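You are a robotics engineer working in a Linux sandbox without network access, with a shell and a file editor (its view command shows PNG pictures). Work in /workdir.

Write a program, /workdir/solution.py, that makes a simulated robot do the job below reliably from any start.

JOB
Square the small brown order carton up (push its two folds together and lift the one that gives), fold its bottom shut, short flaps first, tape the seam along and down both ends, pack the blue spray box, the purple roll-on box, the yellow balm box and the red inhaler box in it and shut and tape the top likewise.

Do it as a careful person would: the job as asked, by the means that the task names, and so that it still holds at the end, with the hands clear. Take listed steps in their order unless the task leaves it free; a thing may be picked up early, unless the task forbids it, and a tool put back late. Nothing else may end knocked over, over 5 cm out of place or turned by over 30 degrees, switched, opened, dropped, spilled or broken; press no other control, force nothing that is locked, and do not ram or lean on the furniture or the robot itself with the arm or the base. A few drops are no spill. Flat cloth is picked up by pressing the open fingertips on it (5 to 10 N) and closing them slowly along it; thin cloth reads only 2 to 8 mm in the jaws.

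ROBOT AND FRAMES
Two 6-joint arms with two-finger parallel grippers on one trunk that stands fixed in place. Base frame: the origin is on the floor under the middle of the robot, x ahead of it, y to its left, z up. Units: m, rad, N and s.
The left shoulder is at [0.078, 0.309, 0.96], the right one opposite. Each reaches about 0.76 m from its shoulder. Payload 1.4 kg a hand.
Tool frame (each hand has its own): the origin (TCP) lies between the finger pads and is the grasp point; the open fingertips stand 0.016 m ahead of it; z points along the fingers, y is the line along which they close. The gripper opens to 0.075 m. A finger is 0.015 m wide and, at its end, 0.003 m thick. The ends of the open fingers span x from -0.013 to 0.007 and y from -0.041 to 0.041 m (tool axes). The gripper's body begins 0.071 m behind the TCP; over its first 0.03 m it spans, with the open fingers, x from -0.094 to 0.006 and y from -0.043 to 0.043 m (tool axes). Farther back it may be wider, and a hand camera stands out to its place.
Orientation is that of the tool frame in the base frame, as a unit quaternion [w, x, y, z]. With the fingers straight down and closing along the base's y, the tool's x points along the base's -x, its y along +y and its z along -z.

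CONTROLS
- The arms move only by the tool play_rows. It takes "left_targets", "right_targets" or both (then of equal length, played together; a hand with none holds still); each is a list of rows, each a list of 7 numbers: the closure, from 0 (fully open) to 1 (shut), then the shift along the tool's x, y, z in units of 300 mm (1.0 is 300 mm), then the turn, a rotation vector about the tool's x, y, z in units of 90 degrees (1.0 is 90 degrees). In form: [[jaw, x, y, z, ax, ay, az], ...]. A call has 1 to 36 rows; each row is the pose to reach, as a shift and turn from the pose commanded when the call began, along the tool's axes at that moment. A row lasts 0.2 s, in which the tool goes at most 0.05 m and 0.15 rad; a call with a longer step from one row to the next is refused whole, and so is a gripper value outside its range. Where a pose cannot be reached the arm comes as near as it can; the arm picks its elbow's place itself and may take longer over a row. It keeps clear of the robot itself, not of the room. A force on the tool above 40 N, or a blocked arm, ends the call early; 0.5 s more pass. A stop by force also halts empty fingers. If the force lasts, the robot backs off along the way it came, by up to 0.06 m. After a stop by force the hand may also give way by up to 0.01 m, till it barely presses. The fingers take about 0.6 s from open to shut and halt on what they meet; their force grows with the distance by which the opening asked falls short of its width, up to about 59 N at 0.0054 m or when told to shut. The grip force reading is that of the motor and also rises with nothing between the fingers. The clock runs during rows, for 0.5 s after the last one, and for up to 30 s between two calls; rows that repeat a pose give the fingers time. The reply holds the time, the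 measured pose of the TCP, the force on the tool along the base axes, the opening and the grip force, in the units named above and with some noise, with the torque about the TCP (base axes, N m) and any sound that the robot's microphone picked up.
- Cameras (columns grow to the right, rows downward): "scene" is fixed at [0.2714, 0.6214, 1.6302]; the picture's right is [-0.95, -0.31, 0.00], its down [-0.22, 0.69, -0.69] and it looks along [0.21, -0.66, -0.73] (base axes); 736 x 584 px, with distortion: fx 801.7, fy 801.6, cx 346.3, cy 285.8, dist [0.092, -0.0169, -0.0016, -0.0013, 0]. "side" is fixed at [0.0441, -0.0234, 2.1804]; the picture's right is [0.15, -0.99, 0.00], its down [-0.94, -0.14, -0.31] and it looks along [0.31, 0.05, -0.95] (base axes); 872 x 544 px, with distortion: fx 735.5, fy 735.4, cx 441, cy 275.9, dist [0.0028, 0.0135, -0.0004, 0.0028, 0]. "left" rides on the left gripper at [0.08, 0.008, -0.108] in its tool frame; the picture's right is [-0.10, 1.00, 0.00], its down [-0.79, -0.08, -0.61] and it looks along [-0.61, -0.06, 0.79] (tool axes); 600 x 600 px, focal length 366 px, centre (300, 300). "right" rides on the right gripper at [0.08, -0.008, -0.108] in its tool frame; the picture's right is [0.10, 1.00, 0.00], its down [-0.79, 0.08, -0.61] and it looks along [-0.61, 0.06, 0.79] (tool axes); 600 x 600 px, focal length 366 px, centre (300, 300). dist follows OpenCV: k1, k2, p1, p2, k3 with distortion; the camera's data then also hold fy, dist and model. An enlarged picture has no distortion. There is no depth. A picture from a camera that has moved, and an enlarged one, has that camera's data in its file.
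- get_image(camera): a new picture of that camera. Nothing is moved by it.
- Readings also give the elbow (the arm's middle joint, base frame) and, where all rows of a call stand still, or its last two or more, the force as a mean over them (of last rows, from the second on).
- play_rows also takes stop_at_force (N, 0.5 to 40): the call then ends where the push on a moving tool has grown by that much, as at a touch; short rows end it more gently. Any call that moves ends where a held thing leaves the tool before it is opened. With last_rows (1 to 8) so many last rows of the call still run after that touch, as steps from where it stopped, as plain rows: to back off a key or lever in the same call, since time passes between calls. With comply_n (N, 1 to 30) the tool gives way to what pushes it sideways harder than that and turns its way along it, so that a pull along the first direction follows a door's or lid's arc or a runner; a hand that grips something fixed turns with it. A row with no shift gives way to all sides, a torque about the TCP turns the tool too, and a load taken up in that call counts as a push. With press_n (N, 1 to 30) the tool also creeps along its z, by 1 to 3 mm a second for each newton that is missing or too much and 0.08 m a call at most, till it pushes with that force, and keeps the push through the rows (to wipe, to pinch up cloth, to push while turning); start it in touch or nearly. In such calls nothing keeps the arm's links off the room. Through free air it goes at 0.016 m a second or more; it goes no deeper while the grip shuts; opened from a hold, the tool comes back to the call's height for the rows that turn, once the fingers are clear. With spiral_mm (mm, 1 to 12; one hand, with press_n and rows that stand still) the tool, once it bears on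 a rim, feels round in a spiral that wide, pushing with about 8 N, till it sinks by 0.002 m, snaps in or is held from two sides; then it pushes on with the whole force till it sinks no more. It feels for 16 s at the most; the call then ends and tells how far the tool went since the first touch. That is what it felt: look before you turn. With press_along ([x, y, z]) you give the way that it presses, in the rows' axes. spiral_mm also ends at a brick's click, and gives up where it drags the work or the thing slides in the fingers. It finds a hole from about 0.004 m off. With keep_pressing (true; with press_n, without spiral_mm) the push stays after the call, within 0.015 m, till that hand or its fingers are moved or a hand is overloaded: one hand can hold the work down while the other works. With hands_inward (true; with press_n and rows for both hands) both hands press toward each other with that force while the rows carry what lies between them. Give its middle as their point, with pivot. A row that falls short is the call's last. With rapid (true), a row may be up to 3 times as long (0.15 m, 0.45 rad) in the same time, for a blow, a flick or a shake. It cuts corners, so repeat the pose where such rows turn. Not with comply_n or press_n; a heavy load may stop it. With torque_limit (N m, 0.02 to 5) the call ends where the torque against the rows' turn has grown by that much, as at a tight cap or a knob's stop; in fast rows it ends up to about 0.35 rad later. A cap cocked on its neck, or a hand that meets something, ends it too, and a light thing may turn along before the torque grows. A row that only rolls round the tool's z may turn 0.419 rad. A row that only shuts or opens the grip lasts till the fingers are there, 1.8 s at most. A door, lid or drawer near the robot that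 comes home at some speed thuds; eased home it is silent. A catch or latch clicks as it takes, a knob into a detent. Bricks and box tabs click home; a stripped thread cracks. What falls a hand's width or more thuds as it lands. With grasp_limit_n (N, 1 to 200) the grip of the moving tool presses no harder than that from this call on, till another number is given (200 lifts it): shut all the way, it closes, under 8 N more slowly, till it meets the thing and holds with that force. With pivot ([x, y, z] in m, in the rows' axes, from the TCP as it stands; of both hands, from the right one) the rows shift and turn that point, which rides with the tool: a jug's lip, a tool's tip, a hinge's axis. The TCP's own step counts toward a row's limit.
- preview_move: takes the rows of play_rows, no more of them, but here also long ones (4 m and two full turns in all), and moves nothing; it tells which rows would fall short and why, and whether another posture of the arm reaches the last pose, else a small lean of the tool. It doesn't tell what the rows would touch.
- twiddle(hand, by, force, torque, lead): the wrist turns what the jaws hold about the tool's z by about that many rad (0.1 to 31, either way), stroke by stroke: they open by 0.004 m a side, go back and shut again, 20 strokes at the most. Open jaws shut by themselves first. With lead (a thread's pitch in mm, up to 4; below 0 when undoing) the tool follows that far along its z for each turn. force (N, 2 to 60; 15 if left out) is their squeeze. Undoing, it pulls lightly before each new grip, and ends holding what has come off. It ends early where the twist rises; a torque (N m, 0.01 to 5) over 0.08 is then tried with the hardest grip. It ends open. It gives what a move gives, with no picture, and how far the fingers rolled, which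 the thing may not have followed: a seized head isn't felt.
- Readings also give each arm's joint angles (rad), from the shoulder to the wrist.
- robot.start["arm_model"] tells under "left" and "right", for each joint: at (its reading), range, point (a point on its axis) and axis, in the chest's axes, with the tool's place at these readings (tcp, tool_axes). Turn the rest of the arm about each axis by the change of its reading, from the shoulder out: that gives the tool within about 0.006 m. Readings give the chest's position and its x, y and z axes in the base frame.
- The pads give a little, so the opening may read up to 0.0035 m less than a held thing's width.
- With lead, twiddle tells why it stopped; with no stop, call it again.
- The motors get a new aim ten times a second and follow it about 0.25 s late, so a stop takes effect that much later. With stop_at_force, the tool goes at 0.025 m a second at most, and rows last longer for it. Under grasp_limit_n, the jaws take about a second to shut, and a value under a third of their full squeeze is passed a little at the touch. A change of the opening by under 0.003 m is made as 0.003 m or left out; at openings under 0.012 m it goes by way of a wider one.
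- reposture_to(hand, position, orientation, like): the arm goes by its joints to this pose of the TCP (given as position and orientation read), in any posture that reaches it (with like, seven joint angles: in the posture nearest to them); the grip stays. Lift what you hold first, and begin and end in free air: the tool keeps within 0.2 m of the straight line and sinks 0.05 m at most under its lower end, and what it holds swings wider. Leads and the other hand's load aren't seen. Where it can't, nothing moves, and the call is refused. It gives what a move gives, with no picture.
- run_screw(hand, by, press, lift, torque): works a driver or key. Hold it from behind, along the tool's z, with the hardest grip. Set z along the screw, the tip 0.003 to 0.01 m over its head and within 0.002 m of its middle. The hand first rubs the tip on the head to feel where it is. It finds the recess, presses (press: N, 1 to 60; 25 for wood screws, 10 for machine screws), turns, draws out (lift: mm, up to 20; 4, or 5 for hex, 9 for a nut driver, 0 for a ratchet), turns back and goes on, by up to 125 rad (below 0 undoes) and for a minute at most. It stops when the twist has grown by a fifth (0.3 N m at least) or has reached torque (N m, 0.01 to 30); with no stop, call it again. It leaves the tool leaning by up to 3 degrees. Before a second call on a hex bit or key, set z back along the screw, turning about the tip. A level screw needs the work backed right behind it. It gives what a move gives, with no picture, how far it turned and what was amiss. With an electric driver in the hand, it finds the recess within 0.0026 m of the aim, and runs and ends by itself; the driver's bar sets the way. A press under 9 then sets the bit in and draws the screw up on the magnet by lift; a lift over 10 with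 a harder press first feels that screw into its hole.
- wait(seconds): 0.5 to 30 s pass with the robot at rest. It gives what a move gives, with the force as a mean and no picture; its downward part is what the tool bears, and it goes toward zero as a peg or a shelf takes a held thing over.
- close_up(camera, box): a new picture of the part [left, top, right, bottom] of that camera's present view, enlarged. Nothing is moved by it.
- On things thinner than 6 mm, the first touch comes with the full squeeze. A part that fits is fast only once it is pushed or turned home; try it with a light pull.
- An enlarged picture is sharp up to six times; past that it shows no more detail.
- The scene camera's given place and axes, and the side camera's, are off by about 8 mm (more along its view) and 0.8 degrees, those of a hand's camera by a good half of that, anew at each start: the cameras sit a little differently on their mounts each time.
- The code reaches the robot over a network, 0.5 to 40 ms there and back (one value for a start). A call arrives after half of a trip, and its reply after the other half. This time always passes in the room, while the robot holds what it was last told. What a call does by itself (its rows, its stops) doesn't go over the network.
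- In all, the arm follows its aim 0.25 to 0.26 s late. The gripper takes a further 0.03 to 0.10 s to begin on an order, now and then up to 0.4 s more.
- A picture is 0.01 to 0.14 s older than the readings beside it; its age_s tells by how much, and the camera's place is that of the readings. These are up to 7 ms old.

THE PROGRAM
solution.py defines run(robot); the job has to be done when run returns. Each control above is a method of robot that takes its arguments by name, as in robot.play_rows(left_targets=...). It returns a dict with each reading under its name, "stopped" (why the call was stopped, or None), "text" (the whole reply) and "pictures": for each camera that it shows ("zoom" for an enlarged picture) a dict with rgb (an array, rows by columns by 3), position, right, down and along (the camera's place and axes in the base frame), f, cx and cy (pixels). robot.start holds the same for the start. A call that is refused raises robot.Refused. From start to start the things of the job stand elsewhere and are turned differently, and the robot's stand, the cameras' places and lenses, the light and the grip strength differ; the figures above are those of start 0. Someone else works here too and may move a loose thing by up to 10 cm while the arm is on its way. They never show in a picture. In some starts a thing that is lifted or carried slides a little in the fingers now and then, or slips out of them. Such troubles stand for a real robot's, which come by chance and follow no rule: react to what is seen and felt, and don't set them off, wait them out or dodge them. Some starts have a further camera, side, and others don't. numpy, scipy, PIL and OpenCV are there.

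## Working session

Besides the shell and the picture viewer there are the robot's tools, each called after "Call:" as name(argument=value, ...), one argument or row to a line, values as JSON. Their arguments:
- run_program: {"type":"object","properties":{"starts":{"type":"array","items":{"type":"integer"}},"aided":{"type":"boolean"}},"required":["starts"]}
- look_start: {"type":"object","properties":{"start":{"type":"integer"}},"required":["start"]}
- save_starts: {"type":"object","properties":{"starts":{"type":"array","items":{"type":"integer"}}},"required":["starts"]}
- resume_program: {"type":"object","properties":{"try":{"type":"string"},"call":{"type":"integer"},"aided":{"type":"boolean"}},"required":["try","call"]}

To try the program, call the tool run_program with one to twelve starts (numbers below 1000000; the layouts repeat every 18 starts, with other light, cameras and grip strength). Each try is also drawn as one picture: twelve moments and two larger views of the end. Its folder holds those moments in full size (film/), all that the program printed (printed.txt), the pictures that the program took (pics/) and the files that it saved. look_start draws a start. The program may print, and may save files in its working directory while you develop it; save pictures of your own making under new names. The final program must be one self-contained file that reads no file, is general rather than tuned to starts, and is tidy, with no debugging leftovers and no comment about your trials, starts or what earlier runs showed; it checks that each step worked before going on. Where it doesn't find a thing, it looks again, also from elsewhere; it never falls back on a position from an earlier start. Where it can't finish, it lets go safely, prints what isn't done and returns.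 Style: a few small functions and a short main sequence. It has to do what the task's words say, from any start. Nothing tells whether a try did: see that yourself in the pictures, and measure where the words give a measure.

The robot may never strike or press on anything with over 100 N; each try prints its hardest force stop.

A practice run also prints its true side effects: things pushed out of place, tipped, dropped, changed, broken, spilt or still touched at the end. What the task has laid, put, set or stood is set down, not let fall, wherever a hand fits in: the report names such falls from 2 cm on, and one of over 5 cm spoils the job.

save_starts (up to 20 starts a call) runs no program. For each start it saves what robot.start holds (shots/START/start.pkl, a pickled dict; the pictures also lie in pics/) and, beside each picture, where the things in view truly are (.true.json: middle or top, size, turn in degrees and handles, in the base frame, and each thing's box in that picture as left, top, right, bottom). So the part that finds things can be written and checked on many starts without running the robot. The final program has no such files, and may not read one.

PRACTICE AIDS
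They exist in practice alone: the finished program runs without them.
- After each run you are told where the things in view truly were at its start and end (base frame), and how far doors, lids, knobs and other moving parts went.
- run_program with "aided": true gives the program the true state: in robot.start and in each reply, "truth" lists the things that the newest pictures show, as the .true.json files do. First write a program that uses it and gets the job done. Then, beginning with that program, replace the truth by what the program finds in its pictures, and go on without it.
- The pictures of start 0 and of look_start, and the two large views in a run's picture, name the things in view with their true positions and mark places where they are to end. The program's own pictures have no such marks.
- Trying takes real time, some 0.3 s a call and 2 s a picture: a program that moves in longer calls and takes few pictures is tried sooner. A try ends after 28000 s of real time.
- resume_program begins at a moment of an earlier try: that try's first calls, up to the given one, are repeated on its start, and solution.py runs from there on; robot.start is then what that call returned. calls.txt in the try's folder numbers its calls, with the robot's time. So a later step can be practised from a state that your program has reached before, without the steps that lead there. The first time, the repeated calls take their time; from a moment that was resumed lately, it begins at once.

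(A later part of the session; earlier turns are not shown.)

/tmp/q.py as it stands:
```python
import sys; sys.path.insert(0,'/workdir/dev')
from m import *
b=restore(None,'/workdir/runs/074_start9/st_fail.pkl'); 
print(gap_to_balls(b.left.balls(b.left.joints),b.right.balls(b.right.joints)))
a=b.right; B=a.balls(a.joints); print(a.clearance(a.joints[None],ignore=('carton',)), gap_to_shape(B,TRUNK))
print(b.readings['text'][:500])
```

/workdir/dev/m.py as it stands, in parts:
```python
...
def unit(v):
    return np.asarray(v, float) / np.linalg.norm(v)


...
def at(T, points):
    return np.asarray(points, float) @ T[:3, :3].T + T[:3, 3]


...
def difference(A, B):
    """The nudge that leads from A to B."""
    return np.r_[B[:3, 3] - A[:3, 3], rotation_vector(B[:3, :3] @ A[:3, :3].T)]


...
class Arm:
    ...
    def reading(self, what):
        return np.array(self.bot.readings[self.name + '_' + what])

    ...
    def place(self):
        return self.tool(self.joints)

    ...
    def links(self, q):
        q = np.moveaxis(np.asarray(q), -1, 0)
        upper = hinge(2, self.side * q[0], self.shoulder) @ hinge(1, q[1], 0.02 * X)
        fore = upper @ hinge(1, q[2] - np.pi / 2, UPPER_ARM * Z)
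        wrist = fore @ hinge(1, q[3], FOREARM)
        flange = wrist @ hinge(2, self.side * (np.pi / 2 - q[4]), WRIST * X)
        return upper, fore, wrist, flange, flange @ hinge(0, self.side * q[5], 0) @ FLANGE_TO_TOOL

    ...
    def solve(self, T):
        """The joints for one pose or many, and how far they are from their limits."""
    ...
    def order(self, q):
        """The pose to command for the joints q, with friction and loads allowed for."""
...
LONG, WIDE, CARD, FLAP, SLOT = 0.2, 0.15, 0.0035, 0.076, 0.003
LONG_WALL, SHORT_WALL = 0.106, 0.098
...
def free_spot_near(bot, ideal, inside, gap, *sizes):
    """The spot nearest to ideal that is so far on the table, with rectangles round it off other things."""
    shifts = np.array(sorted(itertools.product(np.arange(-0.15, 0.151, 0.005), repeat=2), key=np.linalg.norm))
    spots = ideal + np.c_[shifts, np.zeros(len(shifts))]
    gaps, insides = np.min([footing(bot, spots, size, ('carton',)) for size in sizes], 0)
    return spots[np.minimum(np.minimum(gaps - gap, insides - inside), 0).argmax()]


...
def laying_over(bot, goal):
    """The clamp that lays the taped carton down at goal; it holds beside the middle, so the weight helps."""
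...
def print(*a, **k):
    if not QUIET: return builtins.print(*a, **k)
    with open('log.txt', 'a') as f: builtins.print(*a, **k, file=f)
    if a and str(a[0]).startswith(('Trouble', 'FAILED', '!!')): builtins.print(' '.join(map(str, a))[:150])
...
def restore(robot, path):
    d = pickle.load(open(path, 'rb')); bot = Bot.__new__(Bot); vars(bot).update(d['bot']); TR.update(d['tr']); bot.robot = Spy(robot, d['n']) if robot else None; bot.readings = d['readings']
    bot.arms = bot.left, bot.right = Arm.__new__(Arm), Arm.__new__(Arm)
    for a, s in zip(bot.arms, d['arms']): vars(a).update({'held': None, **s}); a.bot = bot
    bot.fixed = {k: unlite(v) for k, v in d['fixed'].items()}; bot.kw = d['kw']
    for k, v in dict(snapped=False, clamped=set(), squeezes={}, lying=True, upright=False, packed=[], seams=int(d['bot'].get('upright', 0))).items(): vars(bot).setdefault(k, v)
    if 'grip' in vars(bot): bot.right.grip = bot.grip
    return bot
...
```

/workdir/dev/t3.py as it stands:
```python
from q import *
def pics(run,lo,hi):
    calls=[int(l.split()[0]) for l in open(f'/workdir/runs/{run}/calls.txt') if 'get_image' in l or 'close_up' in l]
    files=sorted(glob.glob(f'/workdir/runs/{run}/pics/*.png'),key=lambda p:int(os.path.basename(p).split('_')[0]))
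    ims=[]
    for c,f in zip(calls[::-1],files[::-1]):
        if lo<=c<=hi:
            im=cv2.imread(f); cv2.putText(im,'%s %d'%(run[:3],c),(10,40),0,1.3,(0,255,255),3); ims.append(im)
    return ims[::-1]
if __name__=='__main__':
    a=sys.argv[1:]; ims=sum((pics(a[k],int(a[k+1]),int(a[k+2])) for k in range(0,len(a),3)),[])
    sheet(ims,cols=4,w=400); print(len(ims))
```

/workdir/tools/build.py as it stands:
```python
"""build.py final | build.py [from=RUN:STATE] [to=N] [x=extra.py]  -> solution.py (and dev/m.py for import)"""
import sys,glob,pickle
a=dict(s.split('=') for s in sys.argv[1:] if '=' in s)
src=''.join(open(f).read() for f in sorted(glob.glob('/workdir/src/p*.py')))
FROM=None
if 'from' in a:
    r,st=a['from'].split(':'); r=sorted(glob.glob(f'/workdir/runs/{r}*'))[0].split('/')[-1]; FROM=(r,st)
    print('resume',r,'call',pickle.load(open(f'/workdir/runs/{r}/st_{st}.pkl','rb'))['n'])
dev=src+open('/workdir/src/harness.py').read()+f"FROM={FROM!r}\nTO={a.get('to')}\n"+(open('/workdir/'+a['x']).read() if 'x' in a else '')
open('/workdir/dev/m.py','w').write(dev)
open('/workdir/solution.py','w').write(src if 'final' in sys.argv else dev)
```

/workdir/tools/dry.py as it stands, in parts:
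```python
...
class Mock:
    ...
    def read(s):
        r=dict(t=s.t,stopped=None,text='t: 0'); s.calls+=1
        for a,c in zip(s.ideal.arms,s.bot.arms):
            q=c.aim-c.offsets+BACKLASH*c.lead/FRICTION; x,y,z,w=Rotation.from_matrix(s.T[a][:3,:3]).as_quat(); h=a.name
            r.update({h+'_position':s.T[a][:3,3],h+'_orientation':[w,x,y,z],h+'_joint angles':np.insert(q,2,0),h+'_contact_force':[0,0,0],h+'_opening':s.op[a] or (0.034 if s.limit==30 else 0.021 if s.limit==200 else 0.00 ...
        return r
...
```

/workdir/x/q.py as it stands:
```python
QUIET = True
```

```bash
cd /workdir; for s in 2019 2022 2024 2029 2031 2033; do echo == $s $(grep -hE "tape [0-9]|== 11" runs/162_start$s/log.txt | cut -c1-50); grep -h "miss" runs/162_start$s/log.txt | sed 's/ trim .*//; s/\. / /g; s/\.\]/]/g; s/  */ /g; s/ miss//' | tr -d '\n' | cut -c1-300; echo; done; sed -n '/== 7 /,/== 8 /p' runs/162_start2024/log.txt | cut -c1-170; sed -n '/== 7 /,/== 8 /p' runs/162_start2022/log.txt | cut -c1-170;  sed -n '/== 4 /,/== 5 /p' runs/162_start2019/log.txt | cut -c1-150; sed -n 1,45p src/p8b_pack.py; cd dev; python3 t3.py 162_start2024 780 830 162_start2022 672 688
```

```text
== 2019 813 tape 4 [37 37 36 33 30 29 30 12 13 34 31] 1293 tape 4 [33 32 35 35 33 34 30 20 18 31 30] == 11 put the tape gun back: call 1317 t=2104 real
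 [ 3 -3 -4] [ 2 -4 -11] [ 3 -1 -10] [ 3 1 -2] [2 3 2] [-2 13 13] [-2 13 12] [ 3 1 -3] [ 5 1 -0]

== 2022 646 tape 4 [33 32 32 32 31 30 28 13 16 32 31] 1173 tape 4 [30 30 30 30 29 29 29 18 18 32 32] == 11 put the tape gun back: call 1198 t=1837 real
 [2 5 1] [ 3 -2 -13] [ 3 1 -11] [ 3 3 -2] [2 2 1] [-4 13 9] [-4 13 10] [ 5 3 -1] [10 1 -0] [ 9 1 -1]

== 2024 775 tape 4 [29 29 30 31 31 31 31 12 10 30 28] 1313 tape 4 [30 30 31 31 30 30 31 11 11 35 33] == 11 put the tape gun back: call 1339 t=2080 real
 [ 6 1 -7] [ 2 -10 -9] [ 1 -8 -12] [ 2 -4 -12] [-0 -2 -1] [6 3 3] [ 2 2 -7] [ 6 1 -12] [ 6 4 -2] [ 5 3 -2]

== 2029 631 tape 4 [29 30 30 30 30 31 32 16 15 33 31] 1088 tape 4 [29 29 30 30 31 31 32 19 18 32 27] == 11 put the tape gun back: call 1118 t=1756 real
 [-0 -4 5] [ -1 -7 -10] [ -0 -4 -10] [-1 -2 0] [2 2 3] [-1 1 -8] [ 1 1 -10] [ 1 3 -1]

== 2031 655 tape 4 [31 31 32 31 30 29 30 25 25 30 29] 1130 tape 4 [30 30 30 30 29 28 27 22 22 31 31] == 11 put the tape gun back: call 1156 t=1806 real
 [ 5 -1 -6] [ 5 -2 -10] [ 6 0 -11] [ 6 2 -0] [3 4 2] [ 1 2 -9] [ 2 2 -9] [ 2 5 -1]

== 2033 672 tape 4 [28 27 26 27 28 29 31 9 10 27 27] 1146 tape 4 [33 32 33 33 29 29 31 20 19 32 31] == 11 put the tape gun back: call 1170 t=1843 real
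 [3 3 2] [ 2 11 14] [ 3 0 -9] [3 3 0] [2 2 2] [ 1 -2 -10] [ 2 -0 -9] [ 2 4 -0]

== 7 shut and tape its bottom: call 775 t=1238 real 247 cpu 19
  779 carton [  0.416  -0.163 130.202] fold 87 [87. 90. 86. 90.] False  None  q 0.87 [137, 155, 144, 143]
  786 carton [  0.416  -0.163 130.023] fold 87 [87. 90. 88. 90.] False  None  q 0.80 [86, 92, 139, 125]
   NOTE 795 ['stopped in row 12 (left hand): the arm was blocked (hand on something outside); the commanded pose is now the measured one']
!! call 797 turn_over:2497 lay_over:2490 play:1423 squeeze:1414 send:498 take:516
Trouble: a move ended early: stopped in row 12 (left hand): the arm was blocked (hand on something outside); the commanded pose is now the measured one
  817 found carton [  0.414  -0.165 127.878]  fold 87 [84. 85. 83. 85.] T None yaw None tilt None 
  835 carton [  0.414  -0.165 127.846] fold 87 [82. 84. 83. 85.] False  None  q 0.88 [0, 0, 170, 148]
  841 carton [  0.414  -0.165 127.765] fold 87 [85. 86. 85. 84.] False  None  q 0.81 [124, 83, 169, 132]
   NOTE 851 ['stopped in row 10 (left hand): the arm was blocked (hand on something outside); the commanded pose is now the measured one']
!! call 853 turn_over:2497 lay_over:2490 play:1423 squeeze:1414 send:498 take:516
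Trouble: a move ended early: stopped in row 10 (left hand): the arm was blocked (hand on something outside); the commanded pose is now the measured one
  873 found carton [  0.401  -0.155 -73.381] lying fold 92 [0. 0. 0. 0.] T None yaw None tilt None 
  907 carton [  0.405  -0.15  131.78 ] fold 92 [-1.  0.  1. -1.] False  None  q 0.81 [112, 56, 112]
== 8 turn it over: call 907 t=1447 real 164 cpu 46
== 7 shut and tape its bottom: call 646 t=1030 real 232 cpu 16
  650 carton [  0.444  -0.18  131.457] fold 89 [91. 90. 91. 90.] False  None  q 0.88 [155, 208, 80, 168]
  657 carton [  0.444  -0.18  131.357] fold 89 [87. 90. 89. 90.] False  None  q 0.86 [140, 114, 84, 167]
!! call 687 turn_over:2498 stand_up:2034 carry_by_flap:2007
Trouble: the flap was not gripped
  706 found carton [  0.479  -0.206 -93.271] lying fold 91 [0. 0. 0. 0.] T None yaw None tilt None 
  738 carton [  0.443  -0.095 132.464] fold 90 [-1. -0.  0. -0.] False  None  q 0.93 [131, 147, 148]
== 8 turn it over: call 738 t=1166 real 101 cpu 26
== 4 stand the boxes aside: call 355 t=535 real 239 cpu 30
  412 pushed at 5.5 caught True believed fold 25
   NOTE 514 ['stopped in row 6 (left hand): the force on the tool passed its limit at 40 N (the readings are from after the stop); the commanded pose 
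!! call 516 square_carton:1875 overfold:1855 send:498 take:516
Trouble: a move ended early: stopped in row 6 (left hand): the force on the tool passed its limit at 40 N (the readings are from after the stop); the 
  536 found carton [   0.353   -0.213 -102.614] lying fold 18 [0. 0. 0. 0.] T None yaw None tilt None 
== 5 square the carton: call 588 t=1025 real 260 cpu 45


# ---------------------------------------------------------------------------- turning over and packing

def laying_over(bot, goal):
    """The clamp that lays the taped carton down at goal; it holds beside the middle, so the weight helps."""
    contact, rolls = np.array([LONG / 2 + CARD, 0.056, -0.011]), (0, 20, 45, 75, 90, 90, 90)
    bulk = blocks((pose((TOP - LEGS) / 2 * Z), (LONG + 2 * CARD, WIDE + 2 * CARD, TOP + LEGS)))
    heading, axis = bot.places['carton'][2], contact * [0, 1, 1]
    first, last = at(standing_pose(bot), axis), at(lying_pose(goal + [0, 0, 180], 90), axis)
    frames = [tip_at(first + share * (last - first) + lift * Z,
                     turn(Z, heading + share * wrap(goal[2] - heading, 180)) @ turn(X, roll), axis)
              for roll, share, lift in zip(rolls, (0, 0.1, 0.3, 0.65, 1, 1, 1), (0, 0.04, 0.065, 0.06, 0.04, 0.012, 0))]
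    return Clamp(bot, 'carton', bulk, contact, frames, rolls, 0.025, OPEN), goal


def lay_over(bot):
    """Both hands take the carton by its ends and lay it down with its open end toward the robot."""
    goals = [free_spot_near(bot, ideal, 0.1, 0.025, (LONG + 0.01, LONG_WALL + FLAP))
             for ideal in ((0.4, -0.19, -100), (0.4, -0.15, -100), (0.4, -0.17, -88))]
    for _ in range(2):
        track_carton(bot, *bot.arms, loose=3)
        clamp, goal = max((laying_over(bot, goal) for goal in goals), key=lambda found: found[0].score)
        check(clamp.score > 0, 'the carton cannot be laid down where it is')
        clamp.hover()
    clamp.play(4.5, 0.9)
    put_lying_carton(bot, goal, 90)
    track_lying_carton(bot, *bot.arms)


def turn_over(bot):
    if not bot.upright:
        lay_over(bot)
    stand_up(bot)


PACK_GRIPS, PACK_JAWS = box_grips([(flip, -0.035, 0) for flip in (0, 180)], 0.016), 0.043
FLOOR, RIM = 2 * CARD - TOP, LEGS + TOP - 2 * CARD
# way in, place and lean; the boxes stand on the short flaps, since they would tip into the gap between those
SLOTS = ((0.05, 0.077, 10), (-0.05, -0.077, -10), (0.015, 0.038, 0), (-0.019, -0.037, 0))


def across(x, y, height, lean=0):
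    """A box across the carton, in its frame, that high above its floor."""
    return pose([x, y, FLOOR + height + abs(way(lean)[1]) * BOX[1] / 2], turn(Y, -lean) @ turn(Z, -90))
27
```

View /workdir/v/a.png

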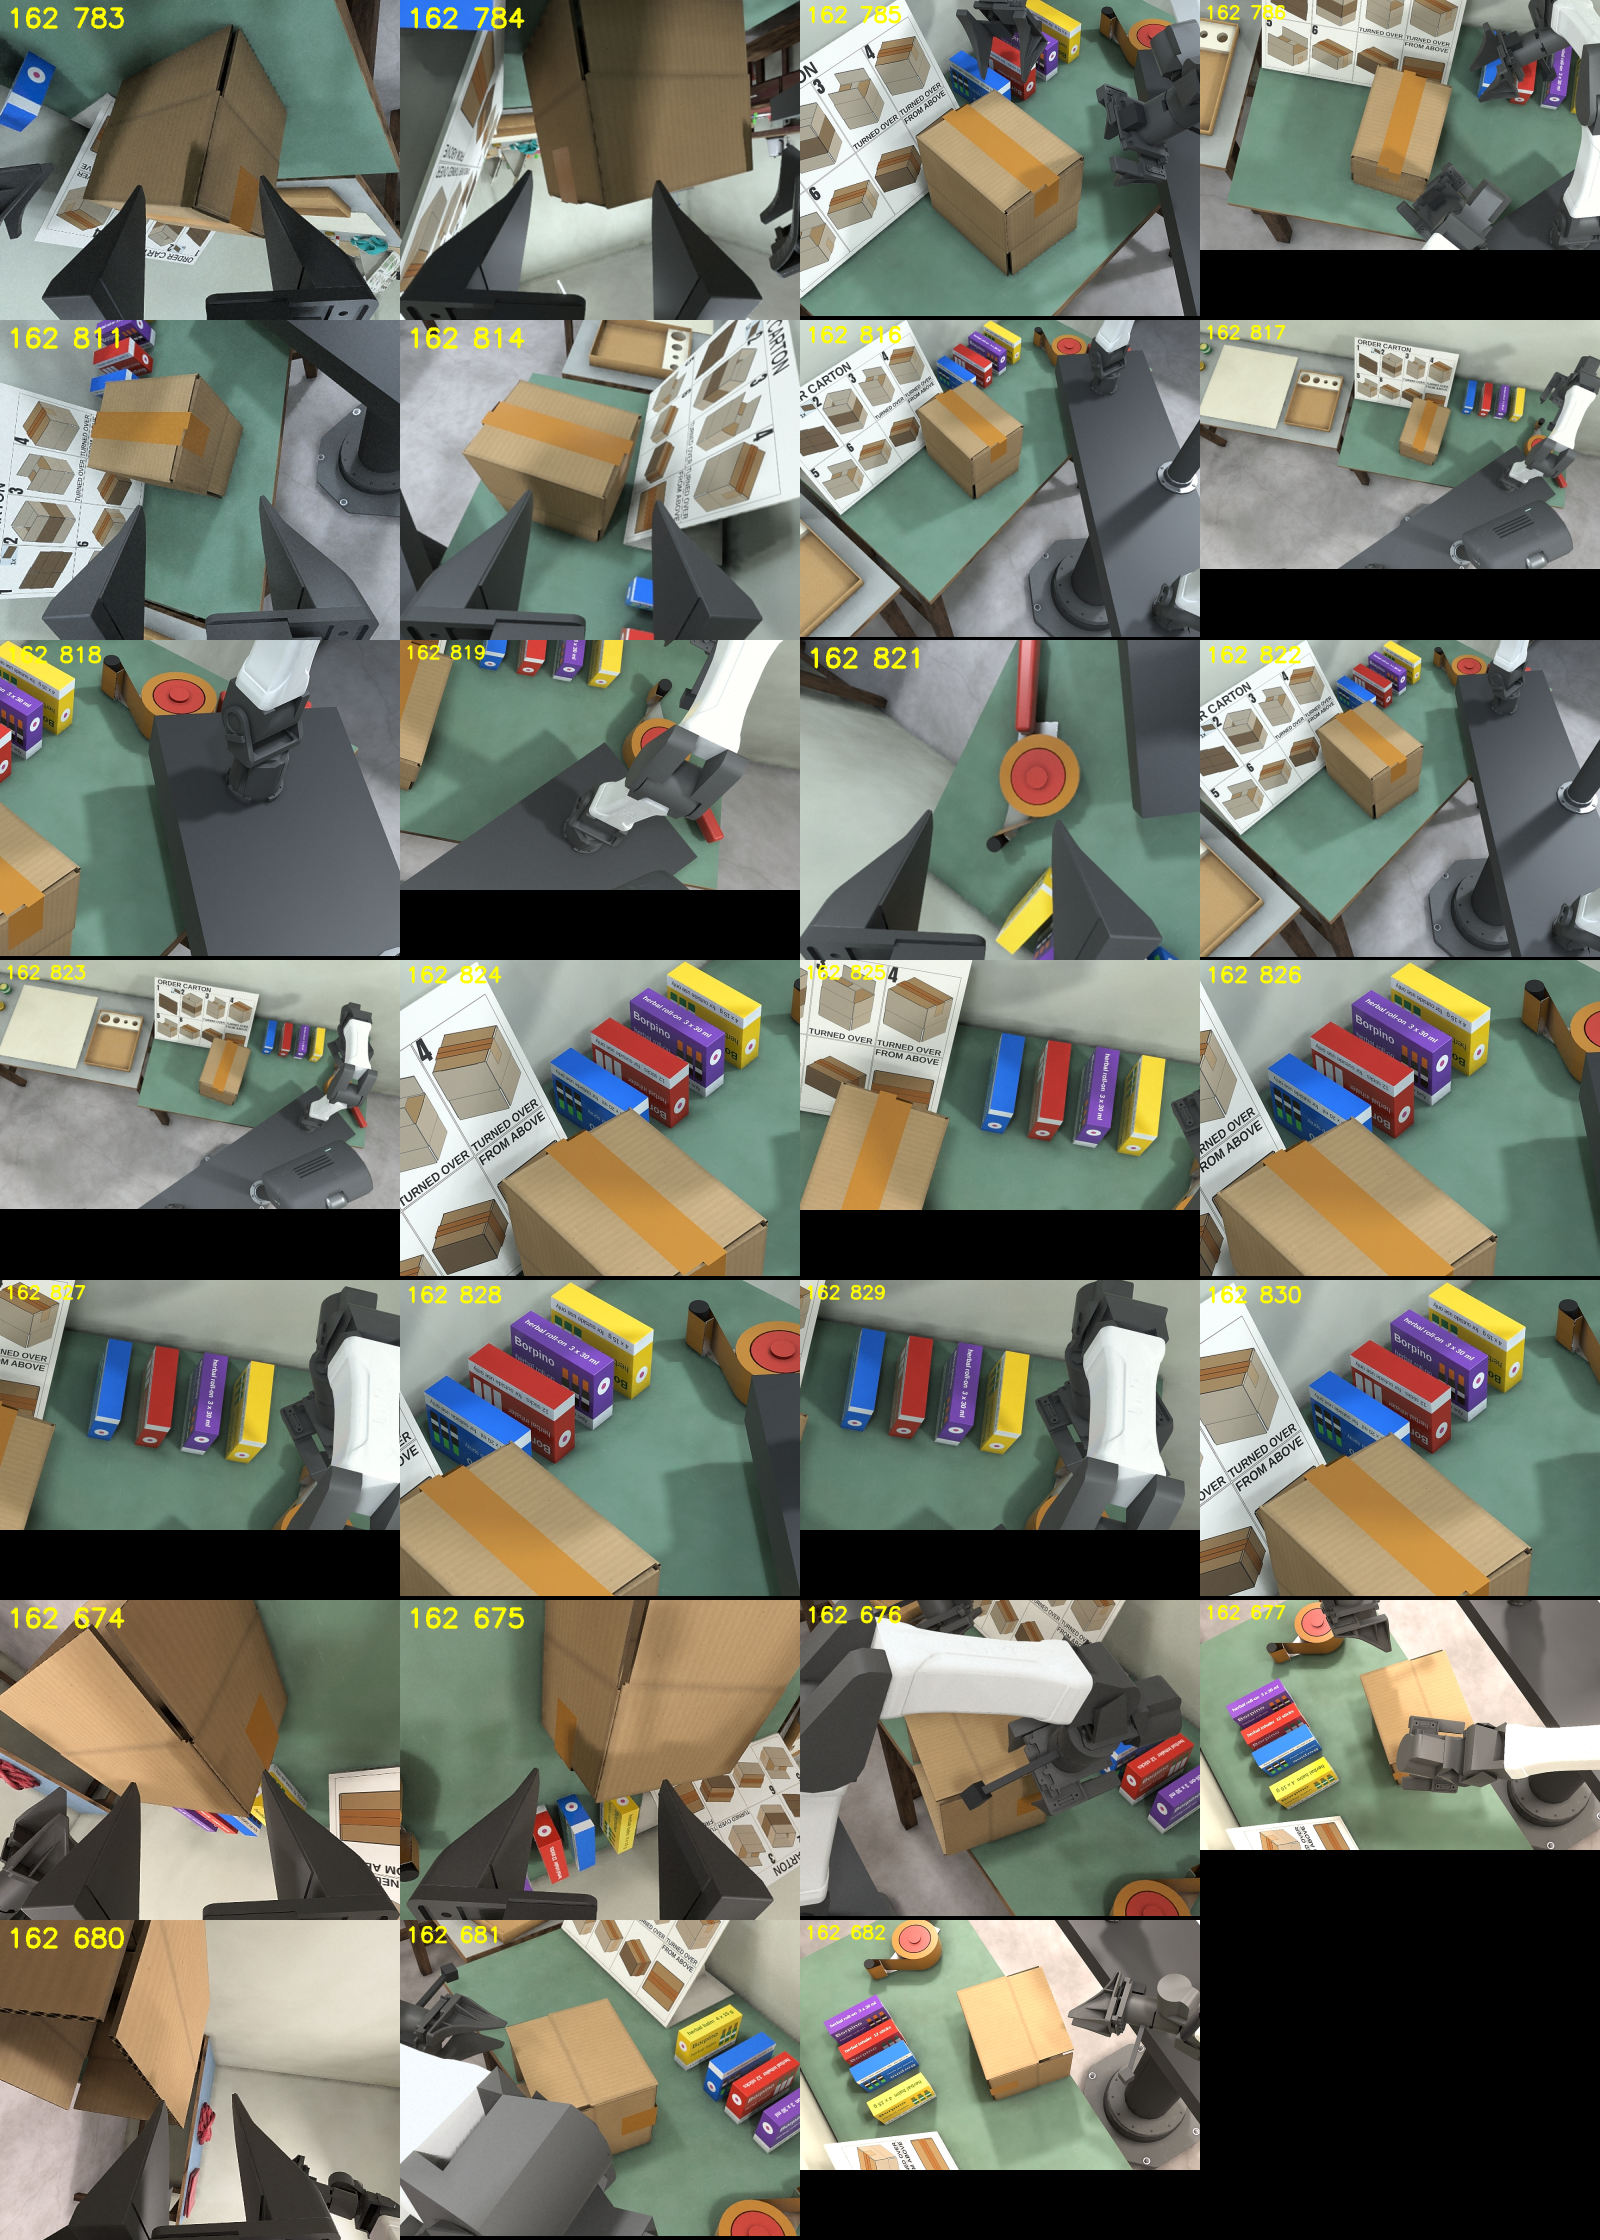

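```bash
cd /workdir; for r in "162_start2024 786 798" "162_start2024 841 853" "159_start2006 710 735" "162_start2022 678 688"; do set -- $r; sed -n "$2,$3p" runs/$1/calls.txt | awk '{printf "%s:%s%s ", $1, $2, substr($4,1,1)}'; echo; done; cd dev; cat > t9.py <<'E'
from q import *
np.set_printoptions(precision=3,suppress=True,linewidth=200)
for run,name in (('162_start2022','c687'),('158_start2004','c465')):
    bot=restore(None,f'/workdir/runs/{run}/st_{name}.pkl'); a=bot.left
    print(run,bot.places['carton'],bot.fold,'tool',a.place[:3,3],'miss in tool axes',(a.place-a.goal)[:3,3]@a.goal[:3,:3],np.degrees(difference(a.goal,a.place)[3:]),'op',a.reading('opening'),'z',a.goal[:3,2],'y',a.goal[:3,1])
for run in ('162_start2024','159_start2006','162_start2029','162_start2033'):
    bot=restore(None,f'/workdir/runs/{run}/st_7.pkl')
    goals = [free_spot_near(bot, ideal, 0.1, 0.025, (LONG + 0.01, LONG_WALL + FLAP)) for ideal in ((0.4, -0.19, -100), (0.4, -0.15, -100), (0.4, -0.17, -88))]
    clamp, goal = max((laying_over(bot, goal) for goal in goals), key=lambda found: found[0].score)
    print(run,goal,round(clamp.score,4))
    for a,path in clamp.paths.items():
        out=[]; a.trim=np.zeros(6); a.aim=a.solve(path[1])[0]
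        for k in range(2,9):
            l,r=(at(clamp.paths[b][k],clamp.pads[b]) for b in bot.arms); a.push=(0.45*Z-4.5*a.side*unit(r-l),clamp.pads[a])
            q=a.solve(path[k])[0]; T=a.order(q); out.append(np.linalg.norm(T[:3,3]-a.links(q-a.offsets)[-1][:3,3]))
        print('  ',a.name,np.array(out),'q',a.solve(path[3])[0], 'pad',clamp.pads[a])
E
python3 t9.py
```

```text
786:1255.7c 787:1257.8p 788:1258.6p 789:1260.3p 790:1261.1p 791:1261.8p 792:1262.7p 793:1264.4p 794:1266.3p 795:1269.8p 796:1270.5r 797:1271.3r 798:1272.5p 
841:1340.8c 842:1342.6p 843:1343.8p 844:1345.7p 845:1346.5p 846:1347.2p 847:1348.2p 848:1349.9p 849:1352.0p 850:1354.9p 851:1358.0p 852:1358.7r 853:1359.4r 
710:1141.2c 711:1146.2p 712:1153.4p 713:1153.5g 714:1153.5g 715:1153.6c 716:1153.7c 717:1155.7p 718:1156.5p 719:1158.2p 720:1159.1p 721:1160.0p 722:1160.8p 723:1162.5p 724:1164.5p 725:1167.2p 726:1169.8p 727:1172.8p 728:1175.3p 729:1177.7p 730:1179.7p 731:1180.9p 732:1182.7p 733:1182.7g 734:1182.8g 735:1182.8c 
678:1078.6p 679:1084.1p 680:1084.1g 681:1084.1c 682:1084.2c 683:1085.7p 684:1086.4p 685:1088.5p 686:1090.0p 687:1090.8p 688:1091.9p 
162_start2022 [   0.433   -0.178 -101.932] 90.69711782513025 tool [ 0.38  -0.159  0.926] miss in tool axes [-0.003  0.004  0.001] [-1.569 -0.726 -0.314] op 0.0 z [ 0.627 -0.762 -0.164] y [ 0.203 -0.043  0.978]
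158_start2004 [  0.457  -0.134 -98.801] 92.42719304339805 tool [ 0.42  -0.118  0.967] miss in tool axes [-0.     0.008  0.   ] [-1.702 -0.946  0.155] op 0.0 z [ 0.487 -0.851 -0.199] y [ 0.305 -0.047  0.951]
162_start2024 [   0.375   -0.17  -100.   ] 0.0103
   left [0.032 0.035 0.035 0.03  0.024 0.022 0.023] q [1.171 0.498 1.541 0.566 2.015 1.185] pad [-0.006  0.037  0.016]
   right [0.028 0.028 0.029 0.026 0.02  0.017 0.017] q [-0.239  0.245  1.94   0.836  0.64  -1.008] pad [-0.    -0.037  0.016]
159_start2006 [   0.37    -0.165 -100.   ] 0.0103
   left [0.033 0.034 0.035 0.03  0.024 0.021 0.022] q [1.201 0.394 1.685 0.518 2.041 1.203] pad [-0.006  0.037  0.016]
   right [0.03  0.03  0.024 0.02  0.022 0.016 0.016] q [-0.148  0.382  1.69   1.163  0.774 -0.975] pad [-0.    -0.037  0.016]
162_start2029 [   0.435   -0.19  -100.   ] 0.0103
   left [0.036 0.052 0.05  0.03  0.026 0.024 0.024] q [1.041 0.575 1.398 0.579 1.846 1.164] pad [-0.006  0.037  0.016]
   right [0.028 0.029 0.031 0.023 0.023 0.019 0.019] q [-0.247  0.4    1.749  0.918  0.643 -1.06 ] pad [-0.    -0.037  0.016]
162_start2033 [  0.4   -0.17 -88.  ] 0.0103
   left [0.037 0.053 0.05  0.026 0.021 0.022 0.02 ] q [1.052 0.485 1.542 0.541 1.769 1.259] pad [-0.006  0.037  0.016]
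   right [0.028 0.028 0.03  0.023 0.021 0.021 0.021] q [-0.258  0.306  1.865  0.944  0.637 -1.117] pad [-0.    -0.037  0.016]
```

```bash
cd /workdir; python3 tools/build.py final; wc solution.py; awk '{ if (length($0)>120) c++ } END {print c+0, "lines >120"}' solution.py; grep -n -i -E "harness|truth|open\(|pickle|debug|TODO|run 1[0-9][0-9]|start [0-9]" solution.py | head -30; python3 -m pyflakes solution.py 2>&1 | head
```

```text
  2696  16358 130370 solution.py
50 lines >120
python3.13: No module named pyflakes
```

```bash
cd /workdir; cat > /tmp/unused.py <<'E'
import ast,re,collections
s=open('/workdir/solution.py').read()
t=ast.parse(s)
names=collections.Counter()
defs=[]
for n in t.body:
    if isinstance(n,(ast.FunctionDef,ast.ClassDef)):
        defs.append(n.name)
        if isinstance(n,ast.ClassDef):
            for m in n.body:
                if isinstance(m,ast.FunctionDef) and not m.name.startswith('__'): defs.append(n.name+'.'+m.name)
    elif isinstance(n,ast.Assign):
        for tg in n.targets:
            for x in ast.walk(tg):
                if isinstance(x,ast.Name): defs.append(x.id)
    elif isinstance(n,(ast.Import,ast.ImportFrom)):
        for a in n.names: defs.append(a.asname or a.name)
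c=collections.Counter(defs)
print('dups',[k for k,v in c.items() if v>1])
for d in defs:
    b=d.split('.')[-1]
    if len(re.findall(r'\b'+b+r'\b',s))<2: print('unused',d)
for n in ast.walk(t):
    if isinstance(n,ast.FunctionDef):
        L=n.end_lineno-n.lineno+1
        if L>42: print('long',n.name,L)
        st={x.id for x in ast.walk(n) if isinstance(x,ast.Name) and isinstance(x.ctx,ast.Store)}
        ld={x.id for x in ast.walk(n) if isinstance(x,ast.Name) and isinstance(x.ctx,ast.Load)}
        u=[x for x in st-ld if x!='_']
        a=[x.arg for x in n.args.args if x.arg not in ld and x.arg not in('self','_')]
        if u or a: print('unused local',n.name,u,a)
E
python3 /tmp/unused.py; awk '{ if (length($0)>120) print length($0) }' solution.py | sort -n | tail -5; grep -n "print(" solution.py
```

```text
dups []
134
135
138
140
145
2678:            print('Trouble:', trouble)
2696:    print('The robot did not: ' + '; '.join(undone) if undone else 'The carton is packed and taped shut.')
```

```bash
cd /workdir; sed -n 1,60p solution.py; echo ...; tail -120 solution.py
```

```text
"""Erects an order carton, tapes its bottom, packs four boxes and tapes its top.

Lengths are in metres, forces in newtons, joint angles in radians and all other angles in
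degrees. A pose is a 4 x 4 matrix in the base frame. A shape is a set of blocks, given as
(poses, half sizes).
"""
import contextlib
import functools
import itertools
import re

import cv2
import numpy as np
from scipy.linalg import block_diag
from scipy.spatial.transform import Rotation

X, Y, Z = np.eye(3)
TABLE = 0.74


class Trouble(Exception):
    """A step did not work."""


def check(condition, complaint):
    if not condition:
        raise Trouble(complaint)


# ---------------------------------------------------------------------------- geometry

def unit(v):
    return np.asarray(v, float) / np.linalg.norm(v)


def wrap(angle, period=360):
    return (angle + period / 2) % period - period / 2


def way(heading):
    return np.stack([np.cos(np.radians(heading)), np.sin(np.radians(heading)), 0 * heading], -1)


def heading_of(v):
    return np.degrees(np.arctan2(v[1], v[0]))


def rotation(vector):
    return cv2.Rodrigues(np.asarray(vector, float))[0]


def rotation_vector(R):
    return Rotation.from_matrix(R[:3, :3]).as_rotvec()


def turn(axis, angle):
    return rotation(unit(axis) * np.radians(angle))


def pose(position, R=np.eye(3)):
...
    check(near_spot(bot.places['carton'], start, 0.02, 8), 'the carton has moved')
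    right.bear(grip_on_box(right), *BOX_LOAD)
    between = FLAP / 2 * (way(bot.flaps[FAR]) - way(bot.flaps[NEAR]))[1]
    right.move(tool(entry, between, RIM + 0.02), step=0.012)
    right.settle()
    for T in tool(entry, between, RIM - 0.025), tool(entry, 0, 0.1, lean / 2):
        right.move(T, step=0.008)
        check_grip(right)
    right.move(tool(entry, 0, 0.008, lean), step=0.008)
    right.settle(rounds=1)
    right.move(tool(place, 0, 0.006, lean), step=0.005)
    right.move(tool(place, 0, 0, lean), step=0.003)
    check((right.place - right.goal)[2, 3] < 0.016, 'the %s box does not go down into the carton' % colour)
    let_go(right, PACK_JAWS)
    bot.packed.append(colour)
    right.move(backed(right.goal, 0.04), step=0.005)
    right.move(tool(entry, 0, 0.08), tool(entry, 0, 0.15), step=0.015)


def seen_inside(bot, colours):
    """Those of the boxes that show in the carton from above."""
    K, found, view = standing_pose(bot), set(), None
    tops = at(K, np.array(list(itertools.product(np.arange(-0.09, 0.091, 0.004), np.arange(-0.05, 0.051, 0.01), [FLOOR + BOX[2]]))))
    for _ in range(3):
        if len(found) < len(colours):
            view = look_at(bot.right, at(K, TOP * Z), view, distances=(0.2, 0.4), slopes=(65, 89), margin=0.025)
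            found |= {colour for colour in colours if view.share(tops, colour)[0] > 0.06}
    return [colour for colour in colours if colour in found]


def pack_boxes(bot):
    """Stands the boxes across the carton, those at its ends first."""
    for _ in range(16):
        colours = unpacked(bot)
        if not colours:
            bot.packed = seen_inside(bot, bot.packed)
            return check(not unpacked(bot), 'not all boxes are in the carton')
        if any(bot.flat[colour] for colour in colours):
            store_boxes(bot)
        drag_carton(bot, pack_spot(bot))
        colour = nearest_unpacked(bot)
        scores = pack_scores(bot, colour, [bot.places[colour]])[0]
        if scores.max() < 0.006:
            bring_box_near(bot, colour)
        elif pick_box(bot, bot.right, colour, PACK_GRIPS[scores.argmax()], 0.06, 0.1):
            lower_box(bot, colour, *SLOTS[len(bot.packed)])
    raise Trouble('the boxes could not be packed')


# ---------------------------------------------------------------------------- trouble

def withdraw(arm):
    """Takes a hand back, or up if it holds something, till it is clear of everything."""
    path = [arm.goal]
    for _ in range(8):
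        path.append(arm.raised(path[-1], 0.025) if arm.held else arm.raised(backed(path[-1], 0.025), 0.005))
    q, room = arm.solve(path)
    gaps = np.where(np.minimum.accumulate(room) > -0.03, np.minimum(arm.clearance(q), 0.015), -1)
    gaps[:7] -= 0.001 * np.arange(6, -1, -1) * (arm.held == 'gun')    # far enough for the tape to tear off
    if gaps[2] > -0.9 and arm.clearance(q[0]) < 0.03:
        arm.move(*path[1:gaps[2:].argmax() + 3], step=0.012)


def free_hands(bot):
    """Lets go of the carton, sets down what is carried and brings both hands to rest."""
    if not bot.lying:    # its flaps may spring up
        bot.obstacles['carton'] = block_on_table(bot.places['carton'], (LONG + 0.02, WIDE + 0.02, stand_height(bot) + LEGS))
    for arm in bot.right, bot.left:
        arm.press(0 * Z)
        if not arm.held or arm.reading('opening') < 0.015:
            let_go(arm, min(arm.reading('opening') + 0.015, OPEN))
        withdraw(arm)
    for arm in sorted(bot.arms, key=lambda arm: bool(arm.held)):
        if arm.held == 'gun':
            lay_gun_down(bot, bot.places['gun'])
        elif arm.held:
            set_box_down(bot, arm, bot.places[arm.held], 0.048)
        rest(arm)


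def take_stock(bot):
    """Looks at all things anew."""
    find_carton(bot)
    track_gun(bot)
    if bot.upright and not bot.lying:
        bot.packed += seen_inside(bot, [colour for colour in unpacked(bot) if colour not in bot.obstacles])
    for colour in unpacked(bot):
        track_box(bot, colour)


def attempt(bot, step, tries=7):
    """Whether a step could be done; after any trouble it is begun again from what is seen then."""
    for count in range(tries):
        try:
            if count:
                free_hands(bot)
            if count and 'unknown' not in bot.obstacles:
                take_stock(bot)
            step(bot)
            return True
        except Exception as trouble:
            print('Trouble:', trouble)
    return False


# ---------------------------------------------------------------------------- the job

STEPS = [('get its bearings', calibrate), ('find the things', survey), ('slide the carton aside', shift_carton_aside),
         ('stand the boxes aside', store_boxes), ('square the carton', square_carton), ('stand it up', stand_up),
         ('shut and tape its bottom', shut_and_tape), ('turn it over', turn_over), ('pack the boxes', pack_boxes),
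         ('shut and tape its top', shut_and_tape), ('put the tape gun back', return_gun)]


def run(robot):
    bot = Bot(robot)
    undone = [name for name, _ in itertools.dropwhile(lambda step: attempt(bot, step[1]), STEPS)]
    attempt(bot, free_hands, 2)
    if undone and 'home' in bot.places:
        attempt(bot, return_gun, 2)
    print('The robot did not: ' + '; '.join(undone) if undone else 'The carton is packed and taped shut.')
```

```bash
cd /workdir; cp solution.py /tmp/final_v1.py; md5sum solution.py
```

```text
90432ff239756b0a3488dccc1ebbb0ac  solution.py
```

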